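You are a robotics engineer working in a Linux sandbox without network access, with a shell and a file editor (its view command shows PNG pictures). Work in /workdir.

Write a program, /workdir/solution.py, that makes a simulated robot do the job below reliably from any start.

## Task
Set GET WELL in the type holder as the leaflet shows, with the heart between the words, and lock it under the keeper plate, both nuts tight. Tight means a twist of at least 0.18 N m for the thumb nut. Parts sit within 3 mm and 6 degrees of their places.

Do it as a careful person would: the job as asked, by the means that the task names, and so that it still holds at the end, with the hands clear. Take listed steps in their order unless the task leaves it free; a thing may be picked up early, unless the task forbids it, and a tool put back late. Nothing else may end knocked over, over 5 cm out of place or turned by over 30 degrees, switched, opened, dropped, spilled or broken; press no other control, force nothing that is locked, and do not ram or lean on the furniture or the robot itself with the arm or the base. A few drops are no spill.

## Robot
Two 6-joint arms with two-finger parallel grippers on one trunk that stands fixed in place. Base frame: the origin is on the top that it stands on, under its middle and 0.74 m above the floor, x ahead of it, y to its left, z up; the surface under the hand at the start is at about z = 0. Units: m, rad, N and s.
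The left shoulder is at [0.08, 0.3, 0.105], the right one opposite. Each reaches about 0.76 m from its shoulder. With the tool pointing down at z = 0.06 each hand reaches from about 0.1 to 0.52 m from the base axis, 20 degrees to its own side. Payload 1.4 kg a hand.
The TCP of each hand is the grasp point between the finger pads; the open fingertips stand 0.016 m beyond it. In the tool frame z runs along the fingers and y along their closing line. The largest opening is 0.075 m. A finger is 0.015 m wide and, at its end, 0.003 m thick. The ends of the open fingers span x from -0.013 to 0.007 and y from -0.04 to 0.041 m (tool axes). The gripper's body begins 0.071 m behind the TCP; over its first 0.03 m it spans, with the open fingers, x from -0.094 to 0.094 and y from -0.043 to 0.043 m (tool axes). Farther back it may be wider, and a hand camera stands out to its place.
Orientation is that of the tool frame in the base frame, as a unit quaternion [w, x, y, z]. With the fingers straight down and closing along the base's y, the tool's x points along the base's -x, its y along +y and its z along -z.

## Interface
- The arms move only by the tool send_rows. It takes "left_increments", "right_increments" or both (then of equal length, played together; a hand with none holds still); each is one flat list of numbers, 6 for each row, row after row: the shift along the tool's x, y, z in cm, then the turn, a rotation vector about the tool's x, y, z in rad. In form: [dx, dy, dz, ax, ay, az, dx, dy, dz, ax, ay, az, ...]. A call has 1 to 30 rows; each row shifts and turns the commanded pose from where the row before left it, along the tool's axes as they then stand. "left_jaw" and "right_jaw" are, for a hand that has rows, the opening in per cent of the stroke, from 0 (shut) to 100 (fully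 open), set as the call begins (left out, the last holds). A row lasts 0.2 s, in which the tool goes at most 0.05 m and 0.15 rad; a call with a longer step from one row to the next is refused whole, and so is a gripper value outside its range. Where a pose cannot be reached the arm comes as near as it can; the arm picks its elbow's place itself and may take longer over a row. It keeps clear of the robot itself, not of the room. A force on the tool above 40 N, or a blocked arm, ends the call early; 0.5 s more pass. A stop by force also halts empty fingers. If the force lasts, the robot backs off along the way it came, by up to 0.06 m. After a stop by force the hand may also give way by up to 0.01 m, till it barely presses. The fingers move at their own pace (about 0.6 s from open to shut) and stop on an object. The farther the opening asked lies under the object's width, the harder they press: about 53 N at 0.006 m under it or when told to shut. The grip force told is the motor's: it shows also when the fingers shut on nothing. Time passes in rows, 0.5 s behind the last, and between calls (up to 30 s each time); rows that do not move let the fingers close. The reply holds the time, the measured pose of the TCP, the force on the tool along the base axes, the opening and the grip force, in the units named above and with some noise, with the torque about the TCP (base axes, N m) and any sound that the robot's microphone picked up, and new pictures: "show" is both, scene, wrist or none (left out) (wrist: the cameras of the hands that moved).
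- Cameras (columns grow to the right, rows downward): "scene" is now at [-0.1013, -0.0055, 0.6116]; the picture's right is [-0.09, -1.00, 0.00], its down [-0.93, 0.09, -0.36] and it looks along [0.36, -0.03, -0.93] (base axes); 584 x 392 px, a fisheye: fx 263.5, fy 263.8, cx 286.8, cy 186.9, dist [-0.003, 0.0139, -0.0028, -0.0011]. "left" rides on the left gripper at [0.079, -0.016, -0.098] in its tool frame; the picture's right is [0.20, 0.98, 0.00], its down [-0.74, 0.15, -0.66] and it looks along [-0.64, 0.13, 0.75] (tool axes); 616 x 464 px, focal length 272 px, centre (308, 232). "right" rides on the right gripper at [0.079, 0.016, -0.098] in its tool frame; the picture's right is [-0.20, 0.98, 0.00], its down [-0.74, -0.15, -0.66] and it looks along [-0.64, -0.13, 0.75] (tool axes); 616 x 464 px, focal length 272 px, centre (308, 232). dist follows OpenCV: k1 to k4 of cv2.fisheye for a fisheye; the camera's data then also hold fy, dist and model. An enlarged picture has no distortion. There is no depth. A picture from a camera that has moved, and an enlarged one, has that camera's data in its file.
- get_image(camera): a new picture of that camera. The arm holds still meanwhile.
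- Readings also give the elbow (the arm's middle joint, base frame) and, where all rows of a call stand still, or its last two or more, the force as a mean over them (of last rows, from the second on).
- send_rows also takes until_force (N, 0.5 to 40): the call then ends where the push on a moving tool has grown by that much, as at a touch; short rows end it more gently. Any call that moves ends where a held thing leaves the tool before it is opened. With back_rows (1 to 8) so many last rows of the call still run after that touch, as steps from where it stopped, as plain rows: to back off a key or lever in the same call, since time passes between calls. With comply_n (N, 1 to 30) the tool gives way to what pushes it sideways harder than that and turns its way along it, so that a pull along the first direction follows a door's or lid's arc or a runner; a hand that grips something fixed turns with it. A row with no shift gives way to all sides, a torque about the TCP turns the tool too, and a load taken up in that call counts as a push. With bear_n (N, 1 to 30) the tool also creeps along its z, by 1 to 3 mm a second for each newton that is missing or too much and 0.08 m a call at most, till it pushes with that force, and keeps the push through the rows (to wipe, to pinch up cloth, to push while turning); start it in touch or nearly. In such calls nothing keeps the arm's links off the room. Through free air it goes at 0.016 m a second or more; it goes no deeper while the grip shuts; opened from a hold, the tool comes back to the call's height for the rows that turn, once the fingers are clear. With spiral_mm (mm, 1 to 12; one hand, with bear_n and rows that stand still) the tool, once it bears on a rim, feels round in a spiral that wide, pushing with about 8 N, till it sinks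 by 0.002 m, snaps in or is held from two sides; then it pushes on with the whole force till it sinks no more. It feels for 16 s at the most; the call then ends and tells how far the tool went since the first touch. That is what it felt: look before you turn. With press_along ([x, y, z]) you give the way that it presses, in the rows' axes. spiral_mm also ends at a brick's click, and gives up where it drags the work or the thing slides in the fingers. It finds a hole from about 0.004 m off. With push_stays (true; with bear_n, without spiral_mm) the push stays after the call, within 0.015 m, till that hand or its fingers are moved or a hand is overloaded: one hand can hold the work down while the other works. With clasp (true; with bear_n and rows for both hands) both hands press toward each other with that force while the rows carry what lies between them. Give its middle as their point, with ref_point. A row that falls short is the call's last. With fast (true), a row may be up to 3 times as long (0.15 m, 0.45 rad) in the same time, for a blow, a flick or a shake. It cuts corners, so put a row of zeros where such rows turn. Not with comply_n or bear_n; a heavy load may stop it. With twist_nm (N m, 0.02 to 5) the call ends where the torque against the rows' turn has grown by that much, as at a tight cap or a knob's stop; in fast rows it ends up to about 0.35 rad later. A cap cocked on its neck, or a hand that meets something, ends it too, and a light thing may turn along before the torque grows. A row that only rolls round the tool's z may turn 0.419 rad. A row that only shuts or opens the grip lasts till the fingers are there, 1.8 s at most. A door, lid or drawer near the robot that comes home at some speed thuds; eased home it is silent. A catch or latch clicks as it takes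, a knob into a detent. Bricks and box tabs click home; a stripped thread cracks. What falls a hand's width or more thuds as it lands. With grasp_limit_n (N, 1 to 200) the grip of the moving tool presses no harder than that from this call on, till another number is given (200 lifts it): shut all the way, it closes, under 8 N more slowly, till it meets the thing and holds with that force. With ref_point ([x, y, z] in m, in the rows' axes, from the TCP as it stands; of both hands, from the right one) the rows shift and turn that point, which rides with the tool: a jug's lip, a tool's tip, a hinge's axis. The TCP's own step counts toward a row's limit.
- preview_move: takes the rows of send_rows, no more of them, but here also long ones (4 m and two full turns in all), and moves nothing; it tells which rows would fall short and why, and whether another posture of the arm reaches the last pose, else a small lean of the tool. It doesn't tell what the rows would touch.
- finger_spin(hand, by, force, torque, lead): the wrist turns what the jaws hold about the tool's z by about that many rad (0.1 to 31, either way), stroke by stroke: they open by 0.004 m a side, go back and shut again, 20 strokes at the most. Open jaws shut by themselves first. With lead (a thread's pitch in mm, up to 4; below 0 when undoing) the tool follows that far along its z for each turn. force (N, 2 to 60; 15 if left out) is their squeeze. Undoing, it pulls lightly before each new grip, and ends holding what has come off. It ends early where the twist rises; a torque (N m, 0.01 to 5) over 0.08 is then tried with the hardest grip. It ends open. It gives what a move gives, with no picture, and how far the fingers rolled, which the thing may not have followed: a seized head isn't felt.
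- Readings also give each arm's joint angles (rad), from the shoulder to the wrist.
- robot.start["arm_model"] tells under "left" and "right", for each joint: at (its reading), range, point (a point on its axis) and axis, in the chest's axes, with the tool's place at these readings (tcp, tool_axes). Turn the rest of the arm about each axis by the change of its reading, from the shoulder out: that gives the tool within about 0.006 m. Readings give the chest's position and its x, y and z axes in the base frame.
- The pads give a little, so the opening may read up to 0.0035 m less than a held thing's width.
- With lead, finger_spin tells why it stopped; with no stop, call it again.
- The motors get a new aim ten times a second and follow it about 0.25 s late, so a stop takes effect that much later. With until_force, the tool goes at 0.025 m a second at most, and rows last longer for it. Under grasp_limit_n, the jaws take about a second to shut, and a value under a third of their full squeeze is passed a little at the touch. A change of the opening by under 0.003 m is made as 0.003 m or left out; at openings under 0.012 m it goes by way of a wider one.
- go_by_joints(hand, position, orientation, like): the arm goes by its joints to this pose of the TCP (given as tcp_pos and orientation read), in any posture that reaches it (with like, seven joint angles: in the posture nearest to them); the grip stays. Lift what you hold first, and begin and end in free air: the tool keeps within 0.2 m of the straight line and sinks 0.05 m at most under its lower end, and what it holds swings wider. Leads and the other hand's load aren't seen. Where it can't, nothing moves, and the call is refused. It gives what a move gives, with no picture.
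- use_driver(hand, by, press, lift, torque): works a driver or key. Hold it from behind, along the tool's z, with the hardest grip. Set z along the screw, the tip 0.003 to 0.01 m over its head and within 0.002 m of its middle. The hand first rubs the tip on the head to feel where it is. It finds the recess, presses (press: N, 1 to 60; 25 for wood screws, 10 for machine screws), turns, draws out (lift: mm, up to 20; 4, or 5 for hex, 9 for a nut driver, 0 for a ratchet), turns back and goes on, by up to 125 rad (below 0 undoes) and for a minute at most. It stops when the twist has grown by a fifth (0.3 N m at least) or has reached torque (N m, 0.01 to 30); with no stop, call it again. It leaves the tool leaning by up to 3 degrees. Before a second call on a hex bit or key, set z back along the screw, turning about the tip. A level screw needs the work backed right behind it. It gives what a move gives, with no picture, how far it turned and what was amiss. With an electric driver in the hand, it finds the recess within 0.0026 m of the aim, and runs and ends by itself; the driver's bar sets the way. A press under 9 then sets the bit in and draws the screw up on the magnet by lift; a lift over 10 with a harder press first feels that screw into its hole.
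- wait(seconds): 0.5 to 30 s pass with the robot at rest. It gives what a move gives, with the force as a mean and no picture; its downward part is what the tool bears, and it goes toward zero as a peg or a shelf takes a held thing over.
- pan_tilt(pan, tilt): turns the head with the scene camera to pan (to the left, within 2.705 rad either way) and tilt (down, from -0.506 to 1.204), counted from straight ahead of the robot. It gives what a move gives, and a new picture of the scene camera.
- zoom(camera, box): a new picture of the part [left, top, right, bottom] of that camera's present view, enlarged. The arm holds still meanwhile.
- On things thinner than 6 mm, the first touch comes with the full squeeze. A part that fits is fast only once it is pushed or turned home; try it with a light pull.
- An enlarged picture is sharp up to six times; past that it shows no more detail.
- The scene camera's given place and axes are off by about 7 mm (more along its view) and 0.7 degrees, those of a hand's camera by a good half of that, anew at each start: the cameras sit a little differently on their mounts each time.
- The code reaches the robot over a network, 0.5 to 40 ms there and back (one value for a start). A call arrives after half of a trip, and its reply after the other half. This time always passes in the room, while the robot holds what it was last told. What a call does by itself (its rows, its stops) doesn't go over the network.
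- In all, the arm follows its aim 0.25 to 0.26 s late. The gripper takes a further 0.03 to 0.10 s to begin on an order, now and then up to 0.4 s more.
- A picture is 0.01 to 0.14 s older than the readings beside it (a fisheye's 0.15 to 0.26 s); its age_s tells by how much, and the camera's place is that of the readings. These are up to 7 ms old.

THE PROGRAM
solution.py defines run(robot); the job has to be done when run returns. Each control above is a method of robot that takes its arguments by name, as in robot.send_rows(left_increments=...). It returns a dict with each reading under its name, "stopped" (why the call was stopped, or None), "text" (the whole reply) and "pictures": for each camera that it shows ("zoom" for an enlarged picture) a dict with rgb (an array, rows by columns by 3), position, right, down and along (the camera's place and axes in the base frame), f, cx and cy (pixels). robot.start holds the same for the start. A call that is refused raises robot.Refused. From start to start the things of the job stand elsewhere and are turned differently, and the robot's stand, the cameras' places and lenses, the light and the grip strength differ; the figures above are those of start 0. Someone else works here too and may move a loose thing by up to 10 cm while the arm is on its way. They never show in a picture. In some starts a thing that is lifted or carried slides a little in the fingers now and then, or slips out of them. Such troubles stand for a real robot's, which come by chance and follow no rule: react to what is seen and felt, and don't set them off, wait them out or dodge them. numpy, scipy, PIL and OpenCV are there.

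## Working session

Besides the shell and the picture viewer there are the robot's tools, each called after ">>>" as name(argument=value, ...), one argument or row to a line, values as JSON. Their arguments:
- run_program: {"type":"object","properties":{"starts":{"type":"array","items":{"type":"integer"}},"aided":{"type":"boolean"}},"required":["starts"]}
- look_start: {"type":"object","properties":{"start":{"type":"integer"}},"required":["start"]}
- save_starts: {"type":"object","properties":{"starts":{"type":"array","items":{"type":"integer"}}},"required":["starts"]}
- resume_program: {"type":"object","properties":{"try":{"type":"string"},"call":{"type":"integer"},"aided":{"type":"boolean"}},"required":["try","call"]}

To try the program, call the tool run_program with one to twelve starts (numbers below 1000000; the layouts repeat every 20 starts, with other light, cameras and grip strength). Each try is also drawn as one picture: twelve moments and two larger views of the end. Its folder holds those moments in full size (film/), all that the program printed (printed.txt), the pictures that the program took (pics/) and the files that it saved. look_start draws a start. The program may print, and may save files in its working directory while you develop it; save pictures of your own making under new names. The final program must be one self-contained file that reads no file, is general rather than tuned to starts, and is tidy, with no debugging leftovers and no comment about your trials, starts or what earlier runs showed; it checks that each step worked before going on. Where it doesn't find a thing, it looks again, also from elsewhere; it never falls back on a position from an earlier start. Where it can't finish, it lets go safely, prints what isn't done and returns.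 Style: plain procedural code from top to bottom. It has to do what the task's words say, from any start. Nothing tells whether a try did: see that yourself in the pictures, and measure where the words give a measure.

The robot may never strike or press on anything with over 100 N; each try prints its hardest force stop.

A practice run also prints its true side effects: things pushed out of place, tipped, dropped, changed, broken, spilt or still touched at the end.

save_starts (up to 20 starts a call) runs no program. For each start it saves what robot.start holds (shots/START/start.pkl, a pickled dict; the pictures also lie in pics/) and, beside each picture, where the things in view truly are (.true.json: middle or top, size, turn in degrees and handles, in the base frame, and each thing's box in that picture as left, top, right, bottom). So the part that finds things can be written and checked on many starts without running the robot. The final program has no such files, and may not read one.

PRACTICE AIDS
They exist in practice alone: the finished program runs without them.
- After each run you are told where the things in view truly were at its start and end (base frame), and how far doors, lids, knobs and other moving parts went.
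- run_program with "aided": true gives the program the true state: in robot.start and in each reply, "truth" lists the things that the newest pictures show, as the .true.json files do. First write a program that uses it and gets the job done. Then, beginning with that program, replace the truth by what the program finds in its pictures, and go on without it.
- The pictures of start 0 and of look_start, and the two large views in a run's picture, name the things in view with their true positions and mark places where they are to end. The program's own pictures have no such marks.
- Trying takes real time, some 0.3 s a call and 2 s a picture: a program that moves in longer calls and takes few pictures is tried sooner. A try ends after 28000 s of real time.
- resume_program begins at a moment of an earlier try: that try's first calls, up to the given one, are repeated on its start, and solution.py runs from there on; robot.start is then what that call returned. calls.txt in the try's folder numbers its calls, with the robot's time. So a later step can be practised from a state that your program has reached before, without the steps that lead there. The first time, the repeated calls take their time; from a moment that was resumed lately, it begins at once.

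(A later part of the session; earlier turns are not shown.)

```bash
cd /workdir; cat src/a_geometry.py src/e_arm.py
```

```text
"""Sets GET, a heart and WELL in the type holder and locks the row under the keeper plate.

Lengths are in millimetres and angles in radians, in the base frame. A pose is a 4 x 4 matrix.
"""
import itertools

import cv2
import numpy as np
from scipy.optimize import least_squares
from scipy.spatial import ConvexHull
from scipy.spatial.transform import Rotation

# ---------------------------------------------------------------- poses

X, Y, Z = np.eye(3)
DEGREE = np.pi / 180


def turn(vector):
    """The pose that turns by a rotation vector."""
    pose = np.eye(4)
    pose[:3, :3] = cv2.Rodrigues(np.array(vector, float))[0]
    return pose


def shift(vector):
    """The pose that shifts by a vector."""
    pose = np.eye(4)
    pose[:3, 3] = vector
    return pose


def inverse(pose):
    return np.linalg.inv(pose)


def length(vector):
    return np.linalg.norm(vector, axis=-1)


def unit(vector):
    return vector / np.maximum(length(vector), 1e-12)[..., None]


def wrap(value, period=2 * np.pi):
    return (value + period / 2) % period - period / 2


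def apply(pose, points):
    return np.asarray(points, float) @ pose[:3, :3].T + pose[:3, 3]


def turn_of(pose):
    return Rotation.from_matrix(pose[:3, :3]).as_rotvec()


def heading(pose):
    return np.arctan2(pose[1, 0], pose[0, 0])


def tilt_of(pose):
    return np.arccos(np.clip(pose[2, 2], -1, 1))


def nudged(pose, step):
    """The pose shifted by step[:3] and turned about its own origin by step[3:], both along the base axes."""
    result = turn(step[3:]) @ pose
    result[:3, 3] = pose[:3, 3] + step[:3]
    return result


def difference(pose, origin):
    """The step that nudges origin into pose."""
    return np.r_[pose[:3, 3] - origin[:3, 3], turn_of(pose @ inverse(origin))]


def standing(x, y, z, angle):
    return shift([x, y, z]) @ turn(Z * angle)


def box(half_x, half_y, low, high):
    """The corners of a box that is centred on the z axis."""
    return np.array(list(itertools.product((-half_x, half_x), (-half_y, half_y), (low, high))), float)


def drum(radius, low, high, sides=12):
    """The corners of a prism round the z axis."""
    angles = np.arange(sides) * 2 * np.pi / sides
    return np.array([(radius * np.cos(a), radius * np.sin(a), z) for a in angles for z in (low, high)])


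DOWNWARD = turn(Y * np.pi)


# ---------------------------------------------------------------- the arms

ARM_BASES = {"right": np.array([60.0, -300, 0]), "left": np.array([60.0, 300, 0])}
SHOULDER_AT, UPPER_ARM, FOREARM, WRIST = np.array([20.0, 0, 105]), 264.0, np.array([245.0, 0, 60]), 74.0
TOOL_OFFSET = np.array([44.0, 0, 166.2])
JOINT_LOW, JOINT_HIGH = np.array([[-2.4, -1.4, 0.52, -1.47, -1.45, -1.98], [2.4, 1.9, 2.95, 1.47, 1.45, 1.98]])
JOINT_FRICTION = np.array([6, 15, 14, 10, 10, 11]) * 1e-3
STROKE, TRAVEL_HEIGHT, LOAD_HEIGHT = 75.0, 95.0, 58.0
HAND_BODY = box(42, 60, -130, -66) - X * 28
HAND_POINTS = box(25, 20, 0, 0)[::2] + Z * FINGERTIP


def tool_at(arm, joints):
    """The tool's pose for swing, shoulder, elbow, wrist pitch, wrist side and roll."""
    swing, shoulder, elbow, pitch, side, roll = joints
    return (shift(arm["base"]) @ turn(Z * swing) @ shift(SHOULDER_AT) @ turn(Y * shoulder) @ shift(Z * UPPER_ARM)
            @ turn(Y * (elbow - np.pi / 2)) @ shift(FOREARM) @ turn(Y * (pitch - np.pi / 2)) @ shift(-Z * WRIST)
            @ turn(X * side) @ turn(Z * roll) @ DOWNWARD @ shift(TOOL_OFFSET))


def polar(arm, pose):
    """A tool pose as swing, the wrist's distance from the arm's base, the tool's height, lean, side lean and roll."""
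    wrist = apply(pose, -TOOL_OFFSET) - arm["base"]
    swing = np.arctan2(wrist[1], wrist[0])
    axes = turn(-Z * swing) @ pose @ DOWNWARD
    return np.array([swing, length(wrist[:2]), pose[2, 3], np.arctan2(axes[0, 2], axes[2, 2]),
                     -np.arcsin(np.clip(axes[1, 2], -1, 1)), np.arctan2(axes[1, 0], axes[1, 1])])


def from_polar(arm, place):
    swing, distance, height, lean, side, roll = place
    pose = (shift(arm["base"]) @ turn(Z * swing) @ shift(X * distance) @ turn(Y * lean) @ turn(X * side)
            @ turn(Z * roll) @ DOWNWARD @ shift(TOOL_OFFSET))
    pose[2, 3] = height
    return pose


def joints_for(arm, pose):
    """The joint angles for a tool pose; beyond its reach the arm comes out stretched."""
    swing, distance, _, lean, side, roll = polar(arm, pose)
    ahead = distance - SHOULDER_AT[0] + WRIST * np.sin(lean)
    up = apply(pose, -TOOL_OFFSET)[2] - SHOULDER_AT[2] + WRIST * np.cos(lean)
    span, forearm = np.hypot(ahead, up), length(FOREARM)
    at_shoulder = np.arccos(np.clip((UPPER_ARM ** 2 + span ** 2 - forearm ** 2) / (2 * UPPER_ARM * span), -1, 1))
    at_elbow = np.arccos(np.clip((UPPER_ARM ** 2 + forearm ** 2 - span ** 2) / (2 * UPPER_ARM * forearm), -1, 1))
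    shoulder, elbow = np.arctan2(ahead, up) - at_shoulder, np.pi - at_elbow + np.arctan2(FOREARM[2], FOREARM[0])
    return np.array([swing, shoulder, elbow, lean + np.pi - shoulder - elbow, side, roll])


def joint_room(arm, pose):
    """How far the tightest joint is from its limit at a pose."""
    joints = joints_for(arm, pose) - arm["offsets"]
    return min((joints - JOINT_LOW).min(), (JOINT_HIGH - joints).min())


def read_pose(reading, name):
    w, x, y, z = reading[name + "_orientation"]
    pose = shift(1000 * np.array(reading[name + "_tcp_pos"]))
    pose[:3, :3] = Rotation.from_quat([x, y, z, w]).as_matrix()
    return pose


def make_arm(robot, name):
    """An arm's state. Its joints truly stand at their readings plus errors, and trail their aims by lag."""
    tool, view = read_pose(robot.start, name), make_view(robot.start["pictures"][name])
    lens = {"f": view["f"], "centre": view["centre"], "size": np.array(view["rgb"].shape[1::-1])}
    return {"robot": robot, "name": name, "base": ARM_BASES[name], "reading": robot.start, "command": tool,
            "mount": inverse(tool) @ view["pose"], "lens": lens, "grid": None,
            "offsets": np.zeros(6), "errors": np.zeros(6), "lag": np.array([-JOINT_FRICTION, JOINT_FRICTION]),
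            "in_step": False, "parked": False, "load": None, "failed": []}


def joints_now(arm):
    return joints_for(arm, read_pose(arm["reading"], arm["name"]))


def tool_now(arm):
    return tool_at(arm, joints_now(arm) + arm["errors"])


def gap_now(arm):
    return 1000 * arm["reading"][arm["name"] + "_finger_gap"]


def rows_through(start, poses, longest=45.0, widest=0.14):
    """The rows that lead the commanded pose from start through the poses."""
    rows = []
    for pose in poses:
        step = difference(pose, start)
        count = int(max(length(step[:3]) / longest, length(step[3:]) / widest)) + 1
        for _ in range(count):
            rows.append(np.r_[step[:3] @ start[:3, :3] / 10, step[3:] @ start[:3, :3]] / count)
            start = nudged(start, step / count)
    return np.array(rows).reshape(-1, 6)


def send(arm, aims, rest=1, gap=None, **options):
    """Runs the arm through joint aims and lets it rest for some rows; raises if it does not get through."""
    name, poses = arm["name"], [tool_at(arm, aim) for aim in aims]
    rows = np.vstack([rows_through(arm["command"], poses), np.zeros((rest, 6))])
    if gap is not None:
        options[name + "_jaw"] = float(np.clip(100 * gap / STROKE, 0, 100))
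    arm["parked"] = False
    for part in np.array_split(rows, (len(rows) + 29) // 30):
        arm["reading"] = arm["robot"].send_rows(**{name + "_increments": part.ravel().tolist()}, **options)
        trouble = arm["reading"]["stopped"] or ("out of reach" if "out of reach" in arm["reading"]["text"] else None)
        if trouble:
            arm["command"], arm["in_step"] = read_pose(arm["reading"], name), False
            raise RuntimeError(f"the {name} arm stopped: {trouble}")
    arm["command"] = poses[-1] if poses else arm["command"]


def get_in_step(arm):
    """Makes the commanded pose known again, by a move that sets it outright. Needs free air."""
    name, reading = arm["name"], arm["reading"]
    arm["command"] = read_pose(reading, name)
    arm["reading"] = arm["robot"].go_by_joints(hand=name, position=reading[name + "_tcp_pos"],
                                               orientation=reading[name + "_orientation"],
                                               like=reading[name + "_joint angles"])
    arm["in_step"] = True


def follow(arm, poses, share=1.0, learn=True, **options):
    """Moves the tool through the poses, aiming each joint ahead by as much as its friction holds it back."""
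    before, aim = joints_now(arm), joints_for(arm, arm["command"])
    middle, half = arm["lag"].mean(0), (arm["lag"][1] - arm["lag"][0]) / 2
    aims, reached, ways = [], before, np.zeros(6)
    for pose in poses:
        goal = joints_for(arm, pose) - arm["errors"]
        moving = np.abs(goal - reached) > 0.001
        ways = np.where(moving, np.sign(goal - reached), ways)
        aim, reached = np.where(moving, goal + middle + share * half * ways, aim), np.where(moving, goal, reached)
        aims.append(aim)
    send(arm, aims, **options)
    if learn:
        after = joints_now(arm)
        for side, way in enumerate((-1, 1)):
            stuck = way * (after - before) < 0.0015
            known = (ways == way) & (~stuck | (way * (aim - after - arm["lag"][side]) > 0))
            arm["lag"][side] += known * np.where(stuck, 1.0, 0.6) * (aim - after - arm["lag"][side])
        width = np.clip(arm["lag"][1] - arm["lag"][0], 0.8 * JOINT_FRICTION, 3.5 * JOINT_FRICTION)
        arm["lag"] = np.clip(arm["lag"].mean(0), -0.04, 0.04) + np.outer([-0.5, 0.5], width)


def line(start, end, step=15.0):
    way = difference(end, start)
    count = int(max(length(way[:3]) / step, length(way[3:]) / 0.08)) + 1
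    return [nudged(start, way * k / count) for k in range(1, count + 1)]


def farthest(pose, other, points):
    """The most that any of the points differs between two poses."""
    return length(apply(pose, points) - apply(other, points)).max()


def least_correction(arm, target, points):
    """The tool's pose after the smallest turn of the joints that brings its points about to their target."""
    joints = joints_now(arm) + arm["errors"]
    here = apply(tool_at(arm, joints), points).ravel()
    slopes = np.array([apply(tool_at(arm, joints + step), points).ravel() - here for step in 1e-4 * np.eye(6)]) / 1e-4
    damping = len(points) * np.diag([25.0, 25, 25, 12, 12, 4]) ** 2
    return tool_at(arm, joints + np.linalg.solve(slopes @ slopes.T + damping, slopes @ (apply(target, points).ravel() - here)))


def move_to(arm, target, within=1.0, points=HAND_POINTS, **options):
    """Moves the tool straight through free air, and corrects it till the points of the tool are within bounds."""
    follow(arm, line(tool_now(arm), target), 0.8, **options)
    for count in range(4):
        if farthest(tool_now(arm), target, points) < within:
            break
        if count and farthest(tool_now(arm), target, points) > 8:
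            raise RuntimeError(f"something is in the way of the {arm['name']} hand")
        follow(arm, [least_correction(arm, target, points)])


def press_to(arm, target):
    """Moves the tool slowly toward a pose that it may not reach for what it meets."""
    follow(arm, line(tool_now(arm), target, 2.5), 0.8, learn=False, rest=2)


def come_down(arm, target, height):
    """Lowers the tool onto a pose from a height above it.

    Each joint arrives from the same side every time, so that its play and friction repeat themselves.
    """
    above, here = shift(Z * height) @ target, tool_now(arm)
    lifted, top = shift(Z * max(above[2, 3] - here[2, 3], 0)) @ here, joints_for(arm, above)
    aside = tool_at(arm, top + np.where(joints_for(arm, target) < top - 0.0005, 0.008, -0.008))
    follow(arm, 2 * [lifted] + line(lifted, aside) + 2 * [aside] + 3 * [above] + line(above, target, 2.5), learn=False, rest=2)


def route(arm, start, end):
    """Tool poses from start to end, with the hand and its load clear above the things and well away from the arm's own base."""
    first, last, load = polar(arm, start), polar(arm, end), arm["load"]
    height = max(first[2], last[2], TRAVEL_HEIGHT)
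    corners = [first, np.r_[first[:2], height, first[3:]], np.r_[first[0], max(first[1], 230), height, first[3:]],
               np.r_[last[0], max(last[1], 230), height, last[3:]], np.r_[last[:2], height, last[3:]], last]
    poses = []
    for here, there in zip(corners, corners[1:]):
        way = np.abs(there - here)
        spin = abs((there - here)[[0, 5]].sum()) + way[3] + way[4]
        for share in np.linspace(0, 1, int(np.ceil(max((450 * way[0] + way[1] + way[2]) / 35, spin / 0.11))) + 1)[1:]:
            place = here + share * (there - here)
            leaning = (from_polar(arm, place - lean * np.eye(6)[3]) for lean in np.arange(0, place[3] - there[3] + 0.6, 0.03))
            pose = next((pose for pose in leaning if joint_room(arm, pose) >= 0), from_polar(arm, place))
            if load is not None and way[2] == 0:
                pose[2, 3] += max(LOAD_HEIGHT - apply(pose @ load["held"], CORNERS[load["kind"]])[:, 2].min(), 0)
            poses.append(pose)
    return poses + [end]


def clear_of_itself(arm, poses):
    """Asks the robot whether the arm can pass through the poses."""
    poses = poses[len(poses) % (len(poses) // 20 + 1)::len(poses) // 20 + 1] + poses[-1:]
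    aims = [tool_at(arm, joints_for(arm, pose) - arm["errors"]) for pose in poses]
    rows = rows_through(arm["command"], aims, np.inf, np.inf)
    reply = arm["robot"].preview_move(**{arm["name"] + "_increments": rows.ravel().tolist()})
    return "fall short" not in reply["text"]


def travel(arm, target, **options):
    arm["errors"] = arm["offsets"]
    follow(arm, route(arm, tool_now(arm), target), 0.8, rest=2, **options)


def park(arm):
    """Swings the arm aside, away from the other one."""
    travel(arm, from_polar(arm, [1.2 * np.sign(arm["base"][1]), 250, 160, 0, 0, 0]))
    arm["parked"] = True


def set_gap(arm, gap, **options):
    send(arm, [], rest=4, gap=gap, **options)
    return gap_now(arm)


# ---------------------------------------------------------------- the hand cameras

def look(arm):
    """A picture from the hand's camera. Where the mat's grid shows, it corrects the arm's errors at this place."""
    reply = arm["robot"].get_image(camera=arm["name"])
    view = make_view(reply["pictures"][arm["name"]])
    view["pose"] = tool_now(arm) @ arm["mount"]
    guess = inverse(arm["grid"]) @ view["pose"]
    seen = grid_pose(view, guess)
    if seen is not None:
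        seen[:2, 3] = guess[:2, 3] + wrap(seen[:2, 3] - guess[:2, 3], GRID)
        if length(difference(seen, guess) / [9, 9, 7, 0.05, 0.05, 0.05]) < 1:
            view["pose"] = arm["grid"] @ seen
            arm["errors"] = joints_for(arm, view["pose"] @ inverse(arm["mount"])) - joints_now(arm)
    return view


def look_closely(arm, point, half_width):
    """An enlarged picture from the hand's camera that takes in so much to either side of a point."""
    whole, size = {**arm["lens"], "pose": tool_now(arm) @ arm["mount"]}, arm["lens"]["size"]
    half = size / 2 * np.clip(2 * half_width * whole["f"] / length(point - whole["pose"][:3, 3]) / size[1], 0.17, 1)
    middle = np.clip(project(whole, point), half, size - half)
    reply = arm["robot"].zoom(camera=arm["name"], box=np.round(np.r_[middle - half, middle + half]).astype(int).tolist())
    view = make_view(reply["pictures"]["zoom"])
    view["pose"] = whole["pose"]
    return view


def hand_solids(arm):
    return [apply(tool_now(arm), corners) for corners in finger_shape(gap_now(arm))["solids"] + [HAND_BODY]]


def find_fingers(arm):
    """Corrects the camera's place on the hand by where it sees the open fingers; says whether it saw them."""
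    view = {**look_closely(arm, apply(tool_now(arm), Z * 2), 42), "pose": arm["mount"]}
    spread = [6, 6, 6, 0.002, 0.002, 0.002]
    pose, score = search_edges(view, finger_shape(gap_now(arm)), np.eye(4), spread, lattice(1.5, 12, 12, 12), tries=12)
    if score > 0.6:
        arm["mount"] = inverse(pose) @ arm["mount"]
    return score > 0.6


def fit_arm(arm, sightings):
    """Finds the joints' offsets, the camera's turn on its mount and the grid's place from sightings of the grid."""
    def unpack(values):
        return np.r_[0, values[:5]], turn(values[5:8]) @ arm["mount"], standing(*values[8:10], 0, values[10])

    def gaps(values):
        offsets, mount, grid = unpack(values)
        return np.array([difference(inverse(grid) @ tool_at(arm, joints + offsets) @ mount, seen)
                         for joints, seen in sightings])

    def misfit(values, sideways):
        found = gaps(values)
        found[:, :2] = sideways * wrap(found[:, :2], GRID)
        doubts = [0.015, 0.015, 0.025, 0.03, 0.035, 0.006, 0.006, 0.006]
        return np.r_[(found / [1.3, 1.3, 1, 0.006, 0.006, 0.006]).ravel(), values[:8] / doubts]

    def solve(values, sideways):
        return least_squares(misfit, values, args=(sideways,), loss="soft_l1", x_scale="jac", max_nfev=12)

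    level, fits = solve(np.zeros(11), 0).x, []
    for roll in np.arange(-0.09, 0.1, 0.03):
        values = level + roll * np.isin(np.arange(11), (4, 10))
        values[8:10] += np.angle(np.exp(2j * np.pi * gaps(values)[:, :2] / GRID).sum(0)) * GRID / (2 * np.pi)
        fits.append(solve(values, 1))
    arm["offsets"], arm["mount"], arm["grid"] = unpack(min(fits, key=lambda fit: fit.cost).x)
    arm["errors"] = arm["offsets"]


def calibrate(arm):
    """Learns how far the arm and its camera truly are from their readings, by looking at the mat from several poses."""
    inward = -np.sign(arm["base"][1])
    places = [(0.3, 330, 115, 0, 0, 0.3), (0.5, 400, 110, -0.3, 0, -0.9), (0.85, 390, 110, -0.1, 0, 0),
              (0.9, 290, 115, 0, 0.25, 0.7), (0.6, 330, 110, 0, 0, 1.5), (0.35, 240, 130, -0.1, -0.2, 0.8),
              (0.75, 240, 110, 0, 0, -0.3), (0.7, 350, 150, -0.3, 0, 0.6), (1.0, 350, 105, 0, 0, -0.8),
              (0.15, 300, 120, 0, 0, 1.0)]
    sightings, fingers = [], False
    for place in places:
        travel(arm, from_polar(arm, np.array(place) * [inward, 1, 1, 1, inward, inward]), gap=STROKE)
        fingers = fingers or find_fingers(arm)
        view = make_view(arm["robot"].get_image(camera=arm["name"])["pictures"][arm["name"]])
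        seen = grid_pose(view, tool_now(arm) @ arm["mount"])
        sightings += [] if seen is None else [(joints_now(arm), seen)]
        if fingers and len(sightings) >= 7:
            break
    if not fingers or len(sightings) < 4:
        raise RuntimeError(f"the {arm['name']} camera does not show its fingers and the mat's grid")
    fit_arm(arm, sightings)
```

```bash
cd /workdir; cat src/d_find.py src/b_things.py
```

```text
# ---------------------------------------------------------------- finding the things in a picture

def tilted(angles, axes=1, spin=4):
    """Turns that tilt a thing by the angles (in degrees) about so many of its level axes, at every heading."""
    ways = [np.array([np.sin(a), np.cos(a), 0]) for a in np.arange(axes) * np.pi / axes]
    tilts = np.array([turn(way * angle * DEGREE) for angle in angles for way in ways])
    return (np.array([turn(Z * a) for a in np.arange(0, 360, spin) * DEGREE])[:, None] @ tilts).reshape(-1, 4, 4)


# How a thing may rest, the commonest way first: the turns, how many to try, how far the tilt may differ, and a bonus.
RESTING = {
    "block": [(tilted([0]), 2, 0.015, 0.06), (tilted([14, 28], 6), 5, 0.15, 0), (tilted([90]), 2, 0.04, 0.03),
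              (tilted([90, 107]) @ turn(Z * np.pi / 2), 2, 0.08, 0.02), (tilted([180]), 2, 0.03, 0.03),
              (tilted(range(42, 170, 14), 12, 8), 8, 0.2, 0)],
    "nut": [(tilted([0], spin=360), 1, 0.02, 0.06), (tilted([180], spin=360), 1, 0.02, 0.03),
            (tilted([56, 90]), 3, 0.05, 0.02), (tilted(range(15, 170, 15), spin=10), 5, 0.2, 0)]}
CLEAR_MERITS = {"block": 2.05, "nut": 1.75}
SIGN_STEP, MAP_STEP = 0.4, 2.0
SIGNS = sign_masks(SIGN_STEP)


def colour_masks(view, kind):
    """Masks of the pixels that may show a block's brass, or a nut's dark grey at several limits of brightness."""
    scale = view["f"] / view["pose"][2, 3]
    red, green, blue = colours(view, 1.0 if kind == "block" else 1.5)
    if kind == "block":
        yellow = np.log(np.maximum(green, 0.75 * red) / blue)
        brass = (yellow > np.clip(np.median(yellow), 0, 0.3) + 0.33) & (red > 0.6 * green)
        brass = cv2.morphologyEx(brass.astype(np.uint8), cv2.MORPH_OPEN, square(0.6 * scale))
        return [cv2.morphologyEx(brass, cv2.MORPH_CLOSE, square(1.5 * scale)) > 0]
    greenness, warmth = hues(view)
    grey = (greenness < 0.12) & (np.abs(warmth) < 0.45)
    masks = [green < np.where(grey, limit, share * limit) for share in (0, 0.3) for limit in (110, 80, 58, 42)]
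    return [cv2.morphologyEx(mask.astype(np.uint8), cv2.MORPH_OPEN, square(3 * scale + 1)) > 0 for mask in masks]


def widths_of(view, pixels):
    """The least and the greatest width of a patch, if it lies just above the table."""
    middle = pixels.mean(0)
    distance = length(on_level(view, middle, 17) - view["pose"][:3, 3]) * unit(camera_rays(view, middle))[2] ** 1.5
    return np.sort(cv2.minAreaRect(pixels.astype(np.float32))[1]) * distance / view["f"]


def patches(view, kind, covering):
    """The pixels of each patch that is coloured and sized like things of a kind, leaving out what the solids cover."""
    covered = cv2.dilate(outline_mask(view, covering).astype(np.uint8), square(2.5 * view["f"] / view["pose"][2, 3])) > 0
    narrowest, shortest, longest = {"block": (10, 16, 85), "nut": (14, 22, 48)}[kind]
    found = []
    for mask in colour_masks(view, kind):
        for pixels in pieces(mask & ~covered, 40):
            width, size = widths_of(view, pixels)
            compact = len(pixels) > 0.2 * cv2.contourArea(cv2.convexHull(pixels.astype(np.int32)))
            again = any(length(pixels.mean(0) - other.mean(0)) < 0.2 * len(other) ** 0.5 and len(pixels) > 0.85 * len(other)
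                        for other in found)
            if width > narrowest and shortest < size < longest and compact and not again and in_picture(view, pixels, 0).all():
                found.append(pixels)
    return found


def outline_guesses(view, kind, pixels, turns, count, highest):
    """The poses, out of the given turns and up to a height above the table, whose outlines are most like a patch."""
    ways = np.c_[np.cos(np.arange(24) * np.pi / 12), np.sin(np.arange(24) * np.pi / 12)]
    corners = (CORNERS[kind] - MIDDLES[kind]) @ turns[:, :3, :3].transpose(0, 2, 1)
    heights, middle = MAT_TOP / 2 + 1 - corners[..., 2].min(1, keepdims=True), pixels.mean(0, keepdims=True)
    outlines = ((project(view, corners + on_level(view, middle, heights)[:, None]) - middle) @ ways.T).max(1)
    outline, drops = ((pixels - middle) @ ways.T).max(0), view["pose"][2, 3] - heights
    scales = np.clip(outline.mean() / outlines.mean(1, keepdims=True), 1, drops / (drops - highest))
    miss = outline - scales * outlines
    offsets = miss @ ways / 12
    errors = (miss - offsets @ ways.T).std(1)
    poses = turns.copy()
    poses[:, :3, 3] = on_level(view, middle + offsets, view["pose"][2, 3] - drops / scales) - turns[:, :3, :3] @ MIDDLES[kind]
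    guesses = []
    for _ in range(count):
        guesses.append(poses[errors.argmin()])
        alike = (np.abs(poses[:, :3, 0] @ guesses[-1][:3, 0]) > 0.97) & (poses[:, :3, 2] @ guesses[-1][:3, 2] > 0.97)
        errors[alike] = np.inf
    return guesses


def facing(view, pose):
    """How squarely a block's face is turned to the camera, from -1 to 1."""
    return unit(view["pose"][:3, 3] - apply(pose, Z * BLOCK_TOP)) @ pose[:3, 2]


def read_sign(view, pose):
    """The sign on a block's face, how well it matches, and the block's pose turned to the sign's top."""
    if facing(view, pose) < 0.3:
        return None, 0.0, pose
    face = pose @ shift(Z * (BLOCK_TOP + 0.5))
    _, green, blue = (np.log(flat_picture(view, colour, face, 8, 9, SIGN_STEP) + 2) for colour in colours(view, 0.6))
    eye = apply(inverse(face), view["pose"][:3, 3])
    relief, blur = eye[:2] / eye[2] * [1, -1] / SIGN_STEP, max(1.0, 0.9 * length(eye) / view["f"] / SIGN_STEP)
    matches = []
    for (name, mask), half_turns in itertools.product(SIGNS.items(), (0, 1)):
        mask = np.rot90(mask, 2 * half_turns).astype(np.float32)
        mask = np.max([cv2.warpAffine(mask, np.c_[np.eye(2), share * relief], mask.shape[::-1]) for share in (-0.5, 0, 0.5)], 0)
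        pattern = cv2.GaussianBlur(mask, (0, 0), blur)[3:-3, 2:-2].copy()
        match = max(cv2.matchTemplate(ink, pattern, cv2.TM_CCOEFF_NORMED).max() for ink in (-green, 0.7 * blue - green))
        matches.append((float(match), name, half_turns))
    match, name, half_turns = max(matches)
    return (name, match, pose @ turn(Z * np.pi * half_turns)) if match > 0.72 else (None, 0.0, pose)


def fit_thing(view, kind, pose, spread, reach, others):
    """A sighting of a thing near a pose: its pose, its sign, and a merit for how well the picture bears them out."""
    if reach > 3:
        pose, score = search_edges(view, SHAPES[kind], pose, spread, lattice(2, reach, reach, 0), others=others, tries=2)
    else:
        pose, score = fit_edges(view, SHAPES[kind], pose, spread, reach, others)
    sign, match, pose = read_sign(view, pose) if kind == "block" and score > 0.3 else (None, 0.0, pose)
    blank = kind == "block" and sign is None and facing(view, pose) > 0.5
    return {"kind": kind, "pose": pose, "sign": sign, "match": match, "score": score,
            "merit": score + 0.4 * match - 0.15 * blank + 0.9}


def overlap(view, pixels, corners):
    """How much of a patch and of the outline of some corners is common to both."""
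    patch, outline = np.zeros(view["rgb"].shape[:2], np.uint8), outline_mask(view, [corners])
    cv2.fillConvexPoly(patch, cv2.convexHull(pixels.astype(np.int32)), 1)
    return (outline & (patch > 0)).sum() / (outline | (patch > 0)).sum()


def best_of(fits):
    return max(fits, key=lambda fit: fit["merit"])


def fit_patch(view, kind, pixels, others):
    """The block or nut that a patch shows, in whatever way it rests; from near, also on top of other things."""
    fits, near = [], view["pose"][2, 3] < 400
    for highest, (turns, count, sway, bonus) in itertools.product((0, 40) if near else (0,), RESTING[kind][:6 if near else -1]):
        for guess in outline_guesses(view, kind, pixels, turns, count, highest):
            fit = fit_thing(view, kind, guess, [4, 4, 3 + highest / 20, sway, sway, 0.15], 1.3 if kind == "block" else 8, others)
            fit["merit"] += overlap(view, pixels, apply(fit["pose"], CORNERS[kind])) - 0.9 + bonus - highest / 1000
            fits.append(fit)
        if best_of(fits)["merit"] > CLEAR_MERITS[kind]:
            break
    return best_of(fits)


def fit_touching(view, kind, pixels, covering, others):
    """The things that a patch shows: one, or several blocks that touch, which are peeled off one by one."""
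    size = widths_of(view, pixels)[1]
    whole = [fit_patch(view, kind, pixels, others)] if size < 50 else []
    if kind == "nut" or size < 30 or (whole and whole[0]["merit"] > 1.55):
        return whole
    along = pixels @ np.linalg.eigh(np.cov(pixels.T))[1][:, 1]
    along = (along - along.min()) / np.ptp(along) * size
    first = best_of([fit_patch(view, kind, end, others) for depth in (18, 25) for end in (pixels[along < depth], pixels[along > size - depth])])
    if first["merit"] < max([1.3] + [fit["merit"] for fit in whole]):
        return whole
    hull, covering = cv2.convexHull(pixels.astype(np.float32)), covering + solids_of([first])
    rests = [rest for rest in patches(view, kind, covering) if cv2.pointPolygonTest(hull, rest.mean(0), False) > 0]
    return [first] + [fit for rest in rests if len(rest) < 0.85 * len(pixels)
                      for fit in fit_touching(view, kind, rest, covering, others + solids_of([first]))]


def one_each(fits):
    """The sightings that are worth noting, only the best where several show the same thing."""
    fits = sorted((fit for fit in fits if fit["merit"] > 1.3 and -8 < middle_of(fit)[2] < 70), key=lambda fit: -fit["merit"])
    return [fit for k, fit in enumerate(fits) if all(length(middle_of(fit) - middle_of(other)) > 14 for other in fits[:k])]


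def things_in(view, hand=(), known=(), near=None):
    """The blocks and nuts that a picture shows besides the hand and the known things; all, or those about a point."""
    fits = []
    for kind in ("block", "nut"):
        covering = [*hand, *solids_of([thing for thing in known if thing["kind"] == kind])]
        for pixels in patches(view, kind, covering):
            if near is None or length(on_level(view, pixels, near[2]) - near).min() < 28:
                fits += fit_touching(view, kind, pixels, covering, [*hand, *solids_of(known)])
    return one_each(fits)


def fit_plate(view, about, others):
    """The keeper plate near a pose: on its rest, on the mat, or lying across other things."""
    fits = []
    lying = [standing(*about[:2, 3], height, heading(about)) @ turn(Y * slope) for height, slope in
             ((15, 0), (6, 0), (30, 0), (42, 0), (15, 0.07), (15, -0.07), (28, 0.17), (28, -0.17), (38, 0.08), (38, -0.08))]
    for pose in [about] + lying:
        pose, score = search_edges(view, PLATE, pose, [20, 20, 5, 0.1, 0.1, 0.05], lattice(2.5, 25, 25, 0),
                                   np.arange(-3, 4) * DEGREE, others)
        fits.append({"kind": "plate", "pose": pose, "sign": None, "match": 0.0, "score": score, "merit": score + 1})
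        if score > 0.7:
            break
    return best_of(fits)


def top_view(views, level):
    """The pictures joined into one of a level plane, as a camera would see it from far above."""
    top = {"f": 1e5 / MAP_STEP, "centre": np.array([279.5, 159.5]),
           "pose": standing(280, -140, 1e5 + level, np.pi / 2) @ DOWNWARD, "rgb": np.zeros((320, 560, 3), np.uint8)}
    points = on_level(top, np.dstack(np.meshgrid(np.arange(560), np.arange(320))), level)
    best = np.ones(points.shape[:2])
    for view in views:
        pixels = project(view, points)
        off_centre = np.abs(2 * pixels / view["rgb"].shape[1::-1] - 1).max(-1)
        top["rgb"][off_centre < best] = sample(view["rgb"], pixels)[off_centre < best]
        best = np.minimum(best, off_centre)
    return top


def find_bar(top, mask, level, size, widest):
    """The pose of the long piece of a mask that is nearest to a size, or None."""
    bars = []
    for pixels in pieces(cv2.morphologyEx(mask.astype(np.uint8), cv2.MORPH_CLOSE, square(3)), 60):
        middle, sides, angle = cv2.minAreaRect(on_level(top, pixels, level)[:, :2].astype(np.float32))
        angle = angle * DEGREE + (np.pi / 2 if sides[1] > sides[0] else 0)
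        if abs(max(sides) - size) < 0.25 * size and min(sides) < widest:
            bars.append((abs(max(sides) - size), standing(*middle, level, angle)))
    return min(bars, key=lambda bar: bar[0])[1] if bars else None


def find_holder_and_plate(views):
    """Where the scene's pictures show the holder, by its red stripe, and the blue plate, as far as they show them."""
    top = top_view(views, HOLDER_TOP)
    red, green, blue = colours(top, 0.5)
    stripe = find_bar(top, (red > 1.45 * green) & (red > 1.35 * blue), HOLDER_TOP, 180, 14)
    plate = find_bar(top, (blue > 1.5 * red) & (blue > 1.25 * green), REST_TOP + PLATE_THICKNESS, 236, 65)
    found = {} if plate is None else {"plate": plate @ shift(-Z * PLATE_THICKNESS)}
    if stripe is not None:
        mat, sides = mat_mask(top).astype(np.float32), [stripe @ turn(Z * angle) @ shift(Y * 32.5) for angle in (0, np.pi)]
        found["holder"] = min(sides, key=lambda side: flat_picture(top, mat, side, 110, 14, MAP_STEP).mean())
    return found


# ---------------------------------------------------------------- the things of the job

ROW = ("G", "E", "T", "heart", "W", "E", "L", "L")
MAT_TOP, GRID = 6.0, 25.0
HOLDER_TOP, POCKET_PITCH, POCKET_DEPTH = 23.0, 19.6, 7.0
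STUD_X, STUD_TOP = 104.0, 22.0
SHOULDER, BLOCK_TOP = 12.4, 24.4
PLATE_SEAT, PLATE_THICKNESS, REST_TOP = 5.0, 6.0, 15.0
NUT_HEIGHT, NUT_SEAT, NUT_TRAVEL = 18.0, PLATE_SEAT + PLATE_THICKNESS, 5.0
FINGERTIP = 16.0


def edge(start, end, face, other_face=None, step=1.5, trim=0.8):
    """Points of a straight edge, each with the edge's direction and the normals of the faces that meet there."""
    start, end = np.array(start, float), np.array(end, float)
    way, size = unit(end - start), length(end - start)
    points = start + np.linspace(trim, size - trim, max(2, int(size / step)))[:, None] * way
    rest = np.r_[way, face, face if other_face is None else other_face]
    return np.c_[points, np.tile(rest, (len(points), 1))]


def rim(half_x, half_y, z, face, other_face=None, at=(0, 0), **spacing):
    """The edges of a level rectangle; a face is given by the outward and the upward part of its normal."""
    sides = []
    for out in (X, Y, -X, -Y):
        middle, half = np.r_[at, z] + out * [half_x, half_y, 0], np.cross(Z, out) * [half_x, half_y, 0]
        normals = [out * outward + Z * upward for outward, upward in (face, other_face or face)]
        sides.append(edge(middle - half, middle + half, *normals, **spacing))
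    return np.vstack(sides)


def posts(half_x, half_y, low, high):
    """The upright edges of a box."""
    return np.vstack([edge((sx * half_x, sy * half_y, low), (sx * half_x, sy * half_y, high), sx * X, sy * Y)
                      for sx in (-1, 1) for sy in (-1, 1)])


def ring(radius, z, face, at=(0, 0), count=32):
    """The edge of a level circle."""
    angles = np.arange(count) * 2 * np.pi / count
    out = np.c_[np.cos(angles), np.sin(angles), 0 * angles]
    normals = out * face[0] + Z * face[1]
    return np.c_[np.r_[at, z] + radius * out, np.cross(Z, out), normals, normals]


def make_shape(edges, solids=(), cores=()):
    """edges show in pictures, solids hide other things, and cores hide the shape's own edges."""
    return {"edges": np.vstack(edges), "solids": list(solids), "cores": list(cores)}


UP, SIDE, DOWN, BEVEL, UNDERCUT, INSIDE = (0, 1), (1, 0), (0, -1), (0.7, 0.7), (0.8, -0.6), (-1, 0)
POCKET_XS = (np.arange(len(ROW)) - (len(ROW) - 1) / 2) * POCKET_PITCH
STUD_XS = (-STUD_X, STUD_X)

# A block's origin is under its foot, and y points to the top of its letter.
BLOCK = make_shape(
    [rim(7.28, 8.26, BLOCK_TOP, UP, BEVEL), rim(8.03, 9.01, 23.67, SIDE, BEVEL), rim(8.03, 9.01, 12.25, SIDE),
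     rim(7.72, 12.68, SHOULDER, UP, BEVEL), rim(8.06, 13.02, 12.1, SIDE, BEVEL), rim(8.06, 13.02, 1.66, SIDE, UNDERCUT),
     rim(7.0, 12.0, 0, DOWN, UNDERCUT), posts(8, 12.96, 1.66, 12), posts(8, 8.98, SHOULDER, 23.7)],
    [box(8.3, 13.3, 0.5, 12.7), box(8.3, 9.3, 12, 24.7)], [box(7.3, 12.3, 0.9, 11.8), box(7.4, 8.4, 5, 23.7)])

# The holder's origin is in its top face, x runs along the row and the red stripe lies at -y.
HOLDER = make_shape(
    [rim(124, 36, 0, UP, trim=6, step=2), rim(125, 37, -1, BEVEL, trim=6, step=2),
     rim(90, 1.95, 0, UP, at=(0, -32.45), step=2)]
    + [rim(9.08, 14.08, 0, UP, at=(x, 0), step=2) for x in POCKET_XS]
    + [rim(8.25, 13.28, -1.15, INSIDE, at=(x, 0), step=2, trim=2) for x in POCKET_XS]
    + [ring(*circle, (x, 0)) for x in STUD_XS for circle in ((12, 3.5, BEVEL), (12, 0, (1, -0.2)))]
    + [ring(1.95, STUD_TOP, UP, (x, 0), 12) for x in STUD_XS],
    [box(125, 37, -17, 0)] + [drum(3.3, 0, STUD_TOP) + X * x for x in STUD_XS],
    [drum(radius, 0, top) + X * x for x in STUD_XS for radius, top in ((11.4, 3.4), (2.9, 20.5))])

# The plate's and a nut's origins are in their undersides.
PLATE = make_shape(
    [rim(118, 20, 5.55, UP, trim=7, step=2.5), rim(118, 20, 1, SIDE, trim=7, step=2.5),
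     rim(78, 9.87, 5.55, UP, trim=2, step=2.5), rim(77.3, 9.5, 1.5, INSIDE, trim=2, step=2.5)]
    + [ring(3.44, 5.6, UP, (x, 0), 20) for x in STUD_XS],
    [box(118.5, 5.7, 0, 6) + Y * y for y in (-14.8, 14.8)] + [box(20.7, 20, 0, 6) + X * x for x in (-97.8, 97.8)],
    [box(116, 4.5, 1.5, 5.2) + Y * y for y in (-14.8, 14.8)])
NUT = make_shape(
    [ring(13.05, NUT_HEIGHT, UP, count=48), ring(14.05, 17, BEVEL, count=48), ring(14.05, 9, (1, -0.1), count=48),
     ring(3.73, NUT_HEIGHT, UP, count=40),
     ring(14.05, 9, DOWN, count=48), ring(8, 9, DOWN), ring(8, 0, DOWN), ring(3.73, 0, DOWN, count=24)],
    [drum(14.8, 8, NUT_HEIGHT), drum(8, 0, 9)], [drum(13, 9.5, 17.5), drum(7.3, 0.5, 10)])

SHAPES = {"block": BLOCK, "nut": NUT, "plate": PLATE, "holder": HOLDER}
MIDDLES = {"block": Z * 12, "nut": Z * 12, "plate": Z * 3, "holder": Z * 0}
CORNERS = {"block": np.vstack([box(8, 13, 1, 12.2), box(7.9, 8.9, 24, 24)[::2]]),
           "nut": np.vstack([drum(14, 9, NUT_HEIGHT, 24), drum(8, 0, 9)]),
           "plate": np.vstack([box(half, 20, 0, PLATE_THICKNESS) for half in (13, 39, 65, 91, 118)])}


def middle_of(thing):
    return apply(thing["pose"], MIDDLES[thing["kind"]])


def solids_of(things):
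    return [apply(thing["pose"], corners) for thing in things for corners in SHAPES[thing["kind"]]["solids"]]


def finger_shape(gap):
    """Both fingers in the tool's frame: the outline that a hand camera sees when they are wide open, and their bulk."""
    inner = [(4, 0, 16), (-6.15, 0, 16), (-17.25, 0, 4), (-25.7, 0, -8), (-34.1, 0, -20)]
    outer = [(5, 3.3, 11), (4.9, 5.7, -2), (5, 7.7, -13)]
    tip = [(6, -0.3, 16.5), (-7, -0.3, 16.5), (6, 3.2, 16.5), (-7, 3.2, 16.5)]
    waist = [(7, -0.3, -14), (-31, -0.3, -14), (6.5, 8.6, -14), (-31, 6, -14)]
    root = [(12, 2, -72), (-62, 2, -72), (12, 30, -52), (12, 22, -72), (-62, 16, -72)]
    edges, solids = [], []
    for side in (-1, 1):
        lines = [(np.array(line) + Y * gap / 2) * [1, side, 1] for line in (inner, outer, tip + waist, waist + root)]
        edges += [edge(start, end, X, -Z, step=1) for line in lines[:2] for start, end in zip(line, line[1:])]
        solids += lines[2:]
    return make_shape(edges, solids)


def sign_masks(step):
    """Pictures of the signs that a block may bear, as they lie on its face."""
    def arc(start, end):
        angles = np.linspace(start, end, 24) * DEGREE
        return np.c_[4.75 * np.cos(angles), 5.3 * np.sin(angles)]

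    def bar(y, left, right):
        return [(left, y), (right, y)]

    def stem(x, top=5.1):
        return [(x, -5.1), (x, top)]

    strokes = {"E": [stem(-3.9), bar(5.2, -3.9, 3.8), bar(0, -3.9, 3.2), bar(-5.2, -3.9, 4.1)],
               "F": [stem(-3.4), bar(5.2, -3.4, 3.8), bar(-0.6, -3.4, 3.6)],
               "L": [stem(-3.4), bar(-5.2, -3.4, 3.8)],
               "T": [stem(0), bar(5.2, -4.4, 4.4)],
               "W": [[(-5.6, 5.3), (-3, -5.3), (0, 5.3), (3, -5.3), (5.6, 5.3)]],
               "C": [arc(38, 322)],
               "G": [arc(40, 322), [(1.7, -0.7), (4.7, -0.7), (4.7, -3.6)]]}
    t = np.linspace(0, 2 * np.pi, 60)
    heart = 0.42 * np.c_[16 * np.sin(t) ** 3, 13 * np.cos(t) - 5 * np.cos(2 * t) - 2 * np.cos(3 * t) - np.cos(4 * t) + 2.5]
    masks = {}
    for name, lines in {**strokes, "heart": [heart]}.items():
        canvas = np.zeros((180, 160), np.uint8)
        lines = [np.round(np.array(line) * [10, -10] + [80, 90]).astype(np.int32) for line in lines]
        if name == "heart":
            cv2.fillPoly(canvas, lines, 255)
        else:
            cv2.polylines(canvas, lines, False, 255, 24)
        masks[name] = cv2.resize(canvas, (round(16 / step), round(18 / step)), interpolation=cv2.INTER_AREA) / 255
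    return masks
```

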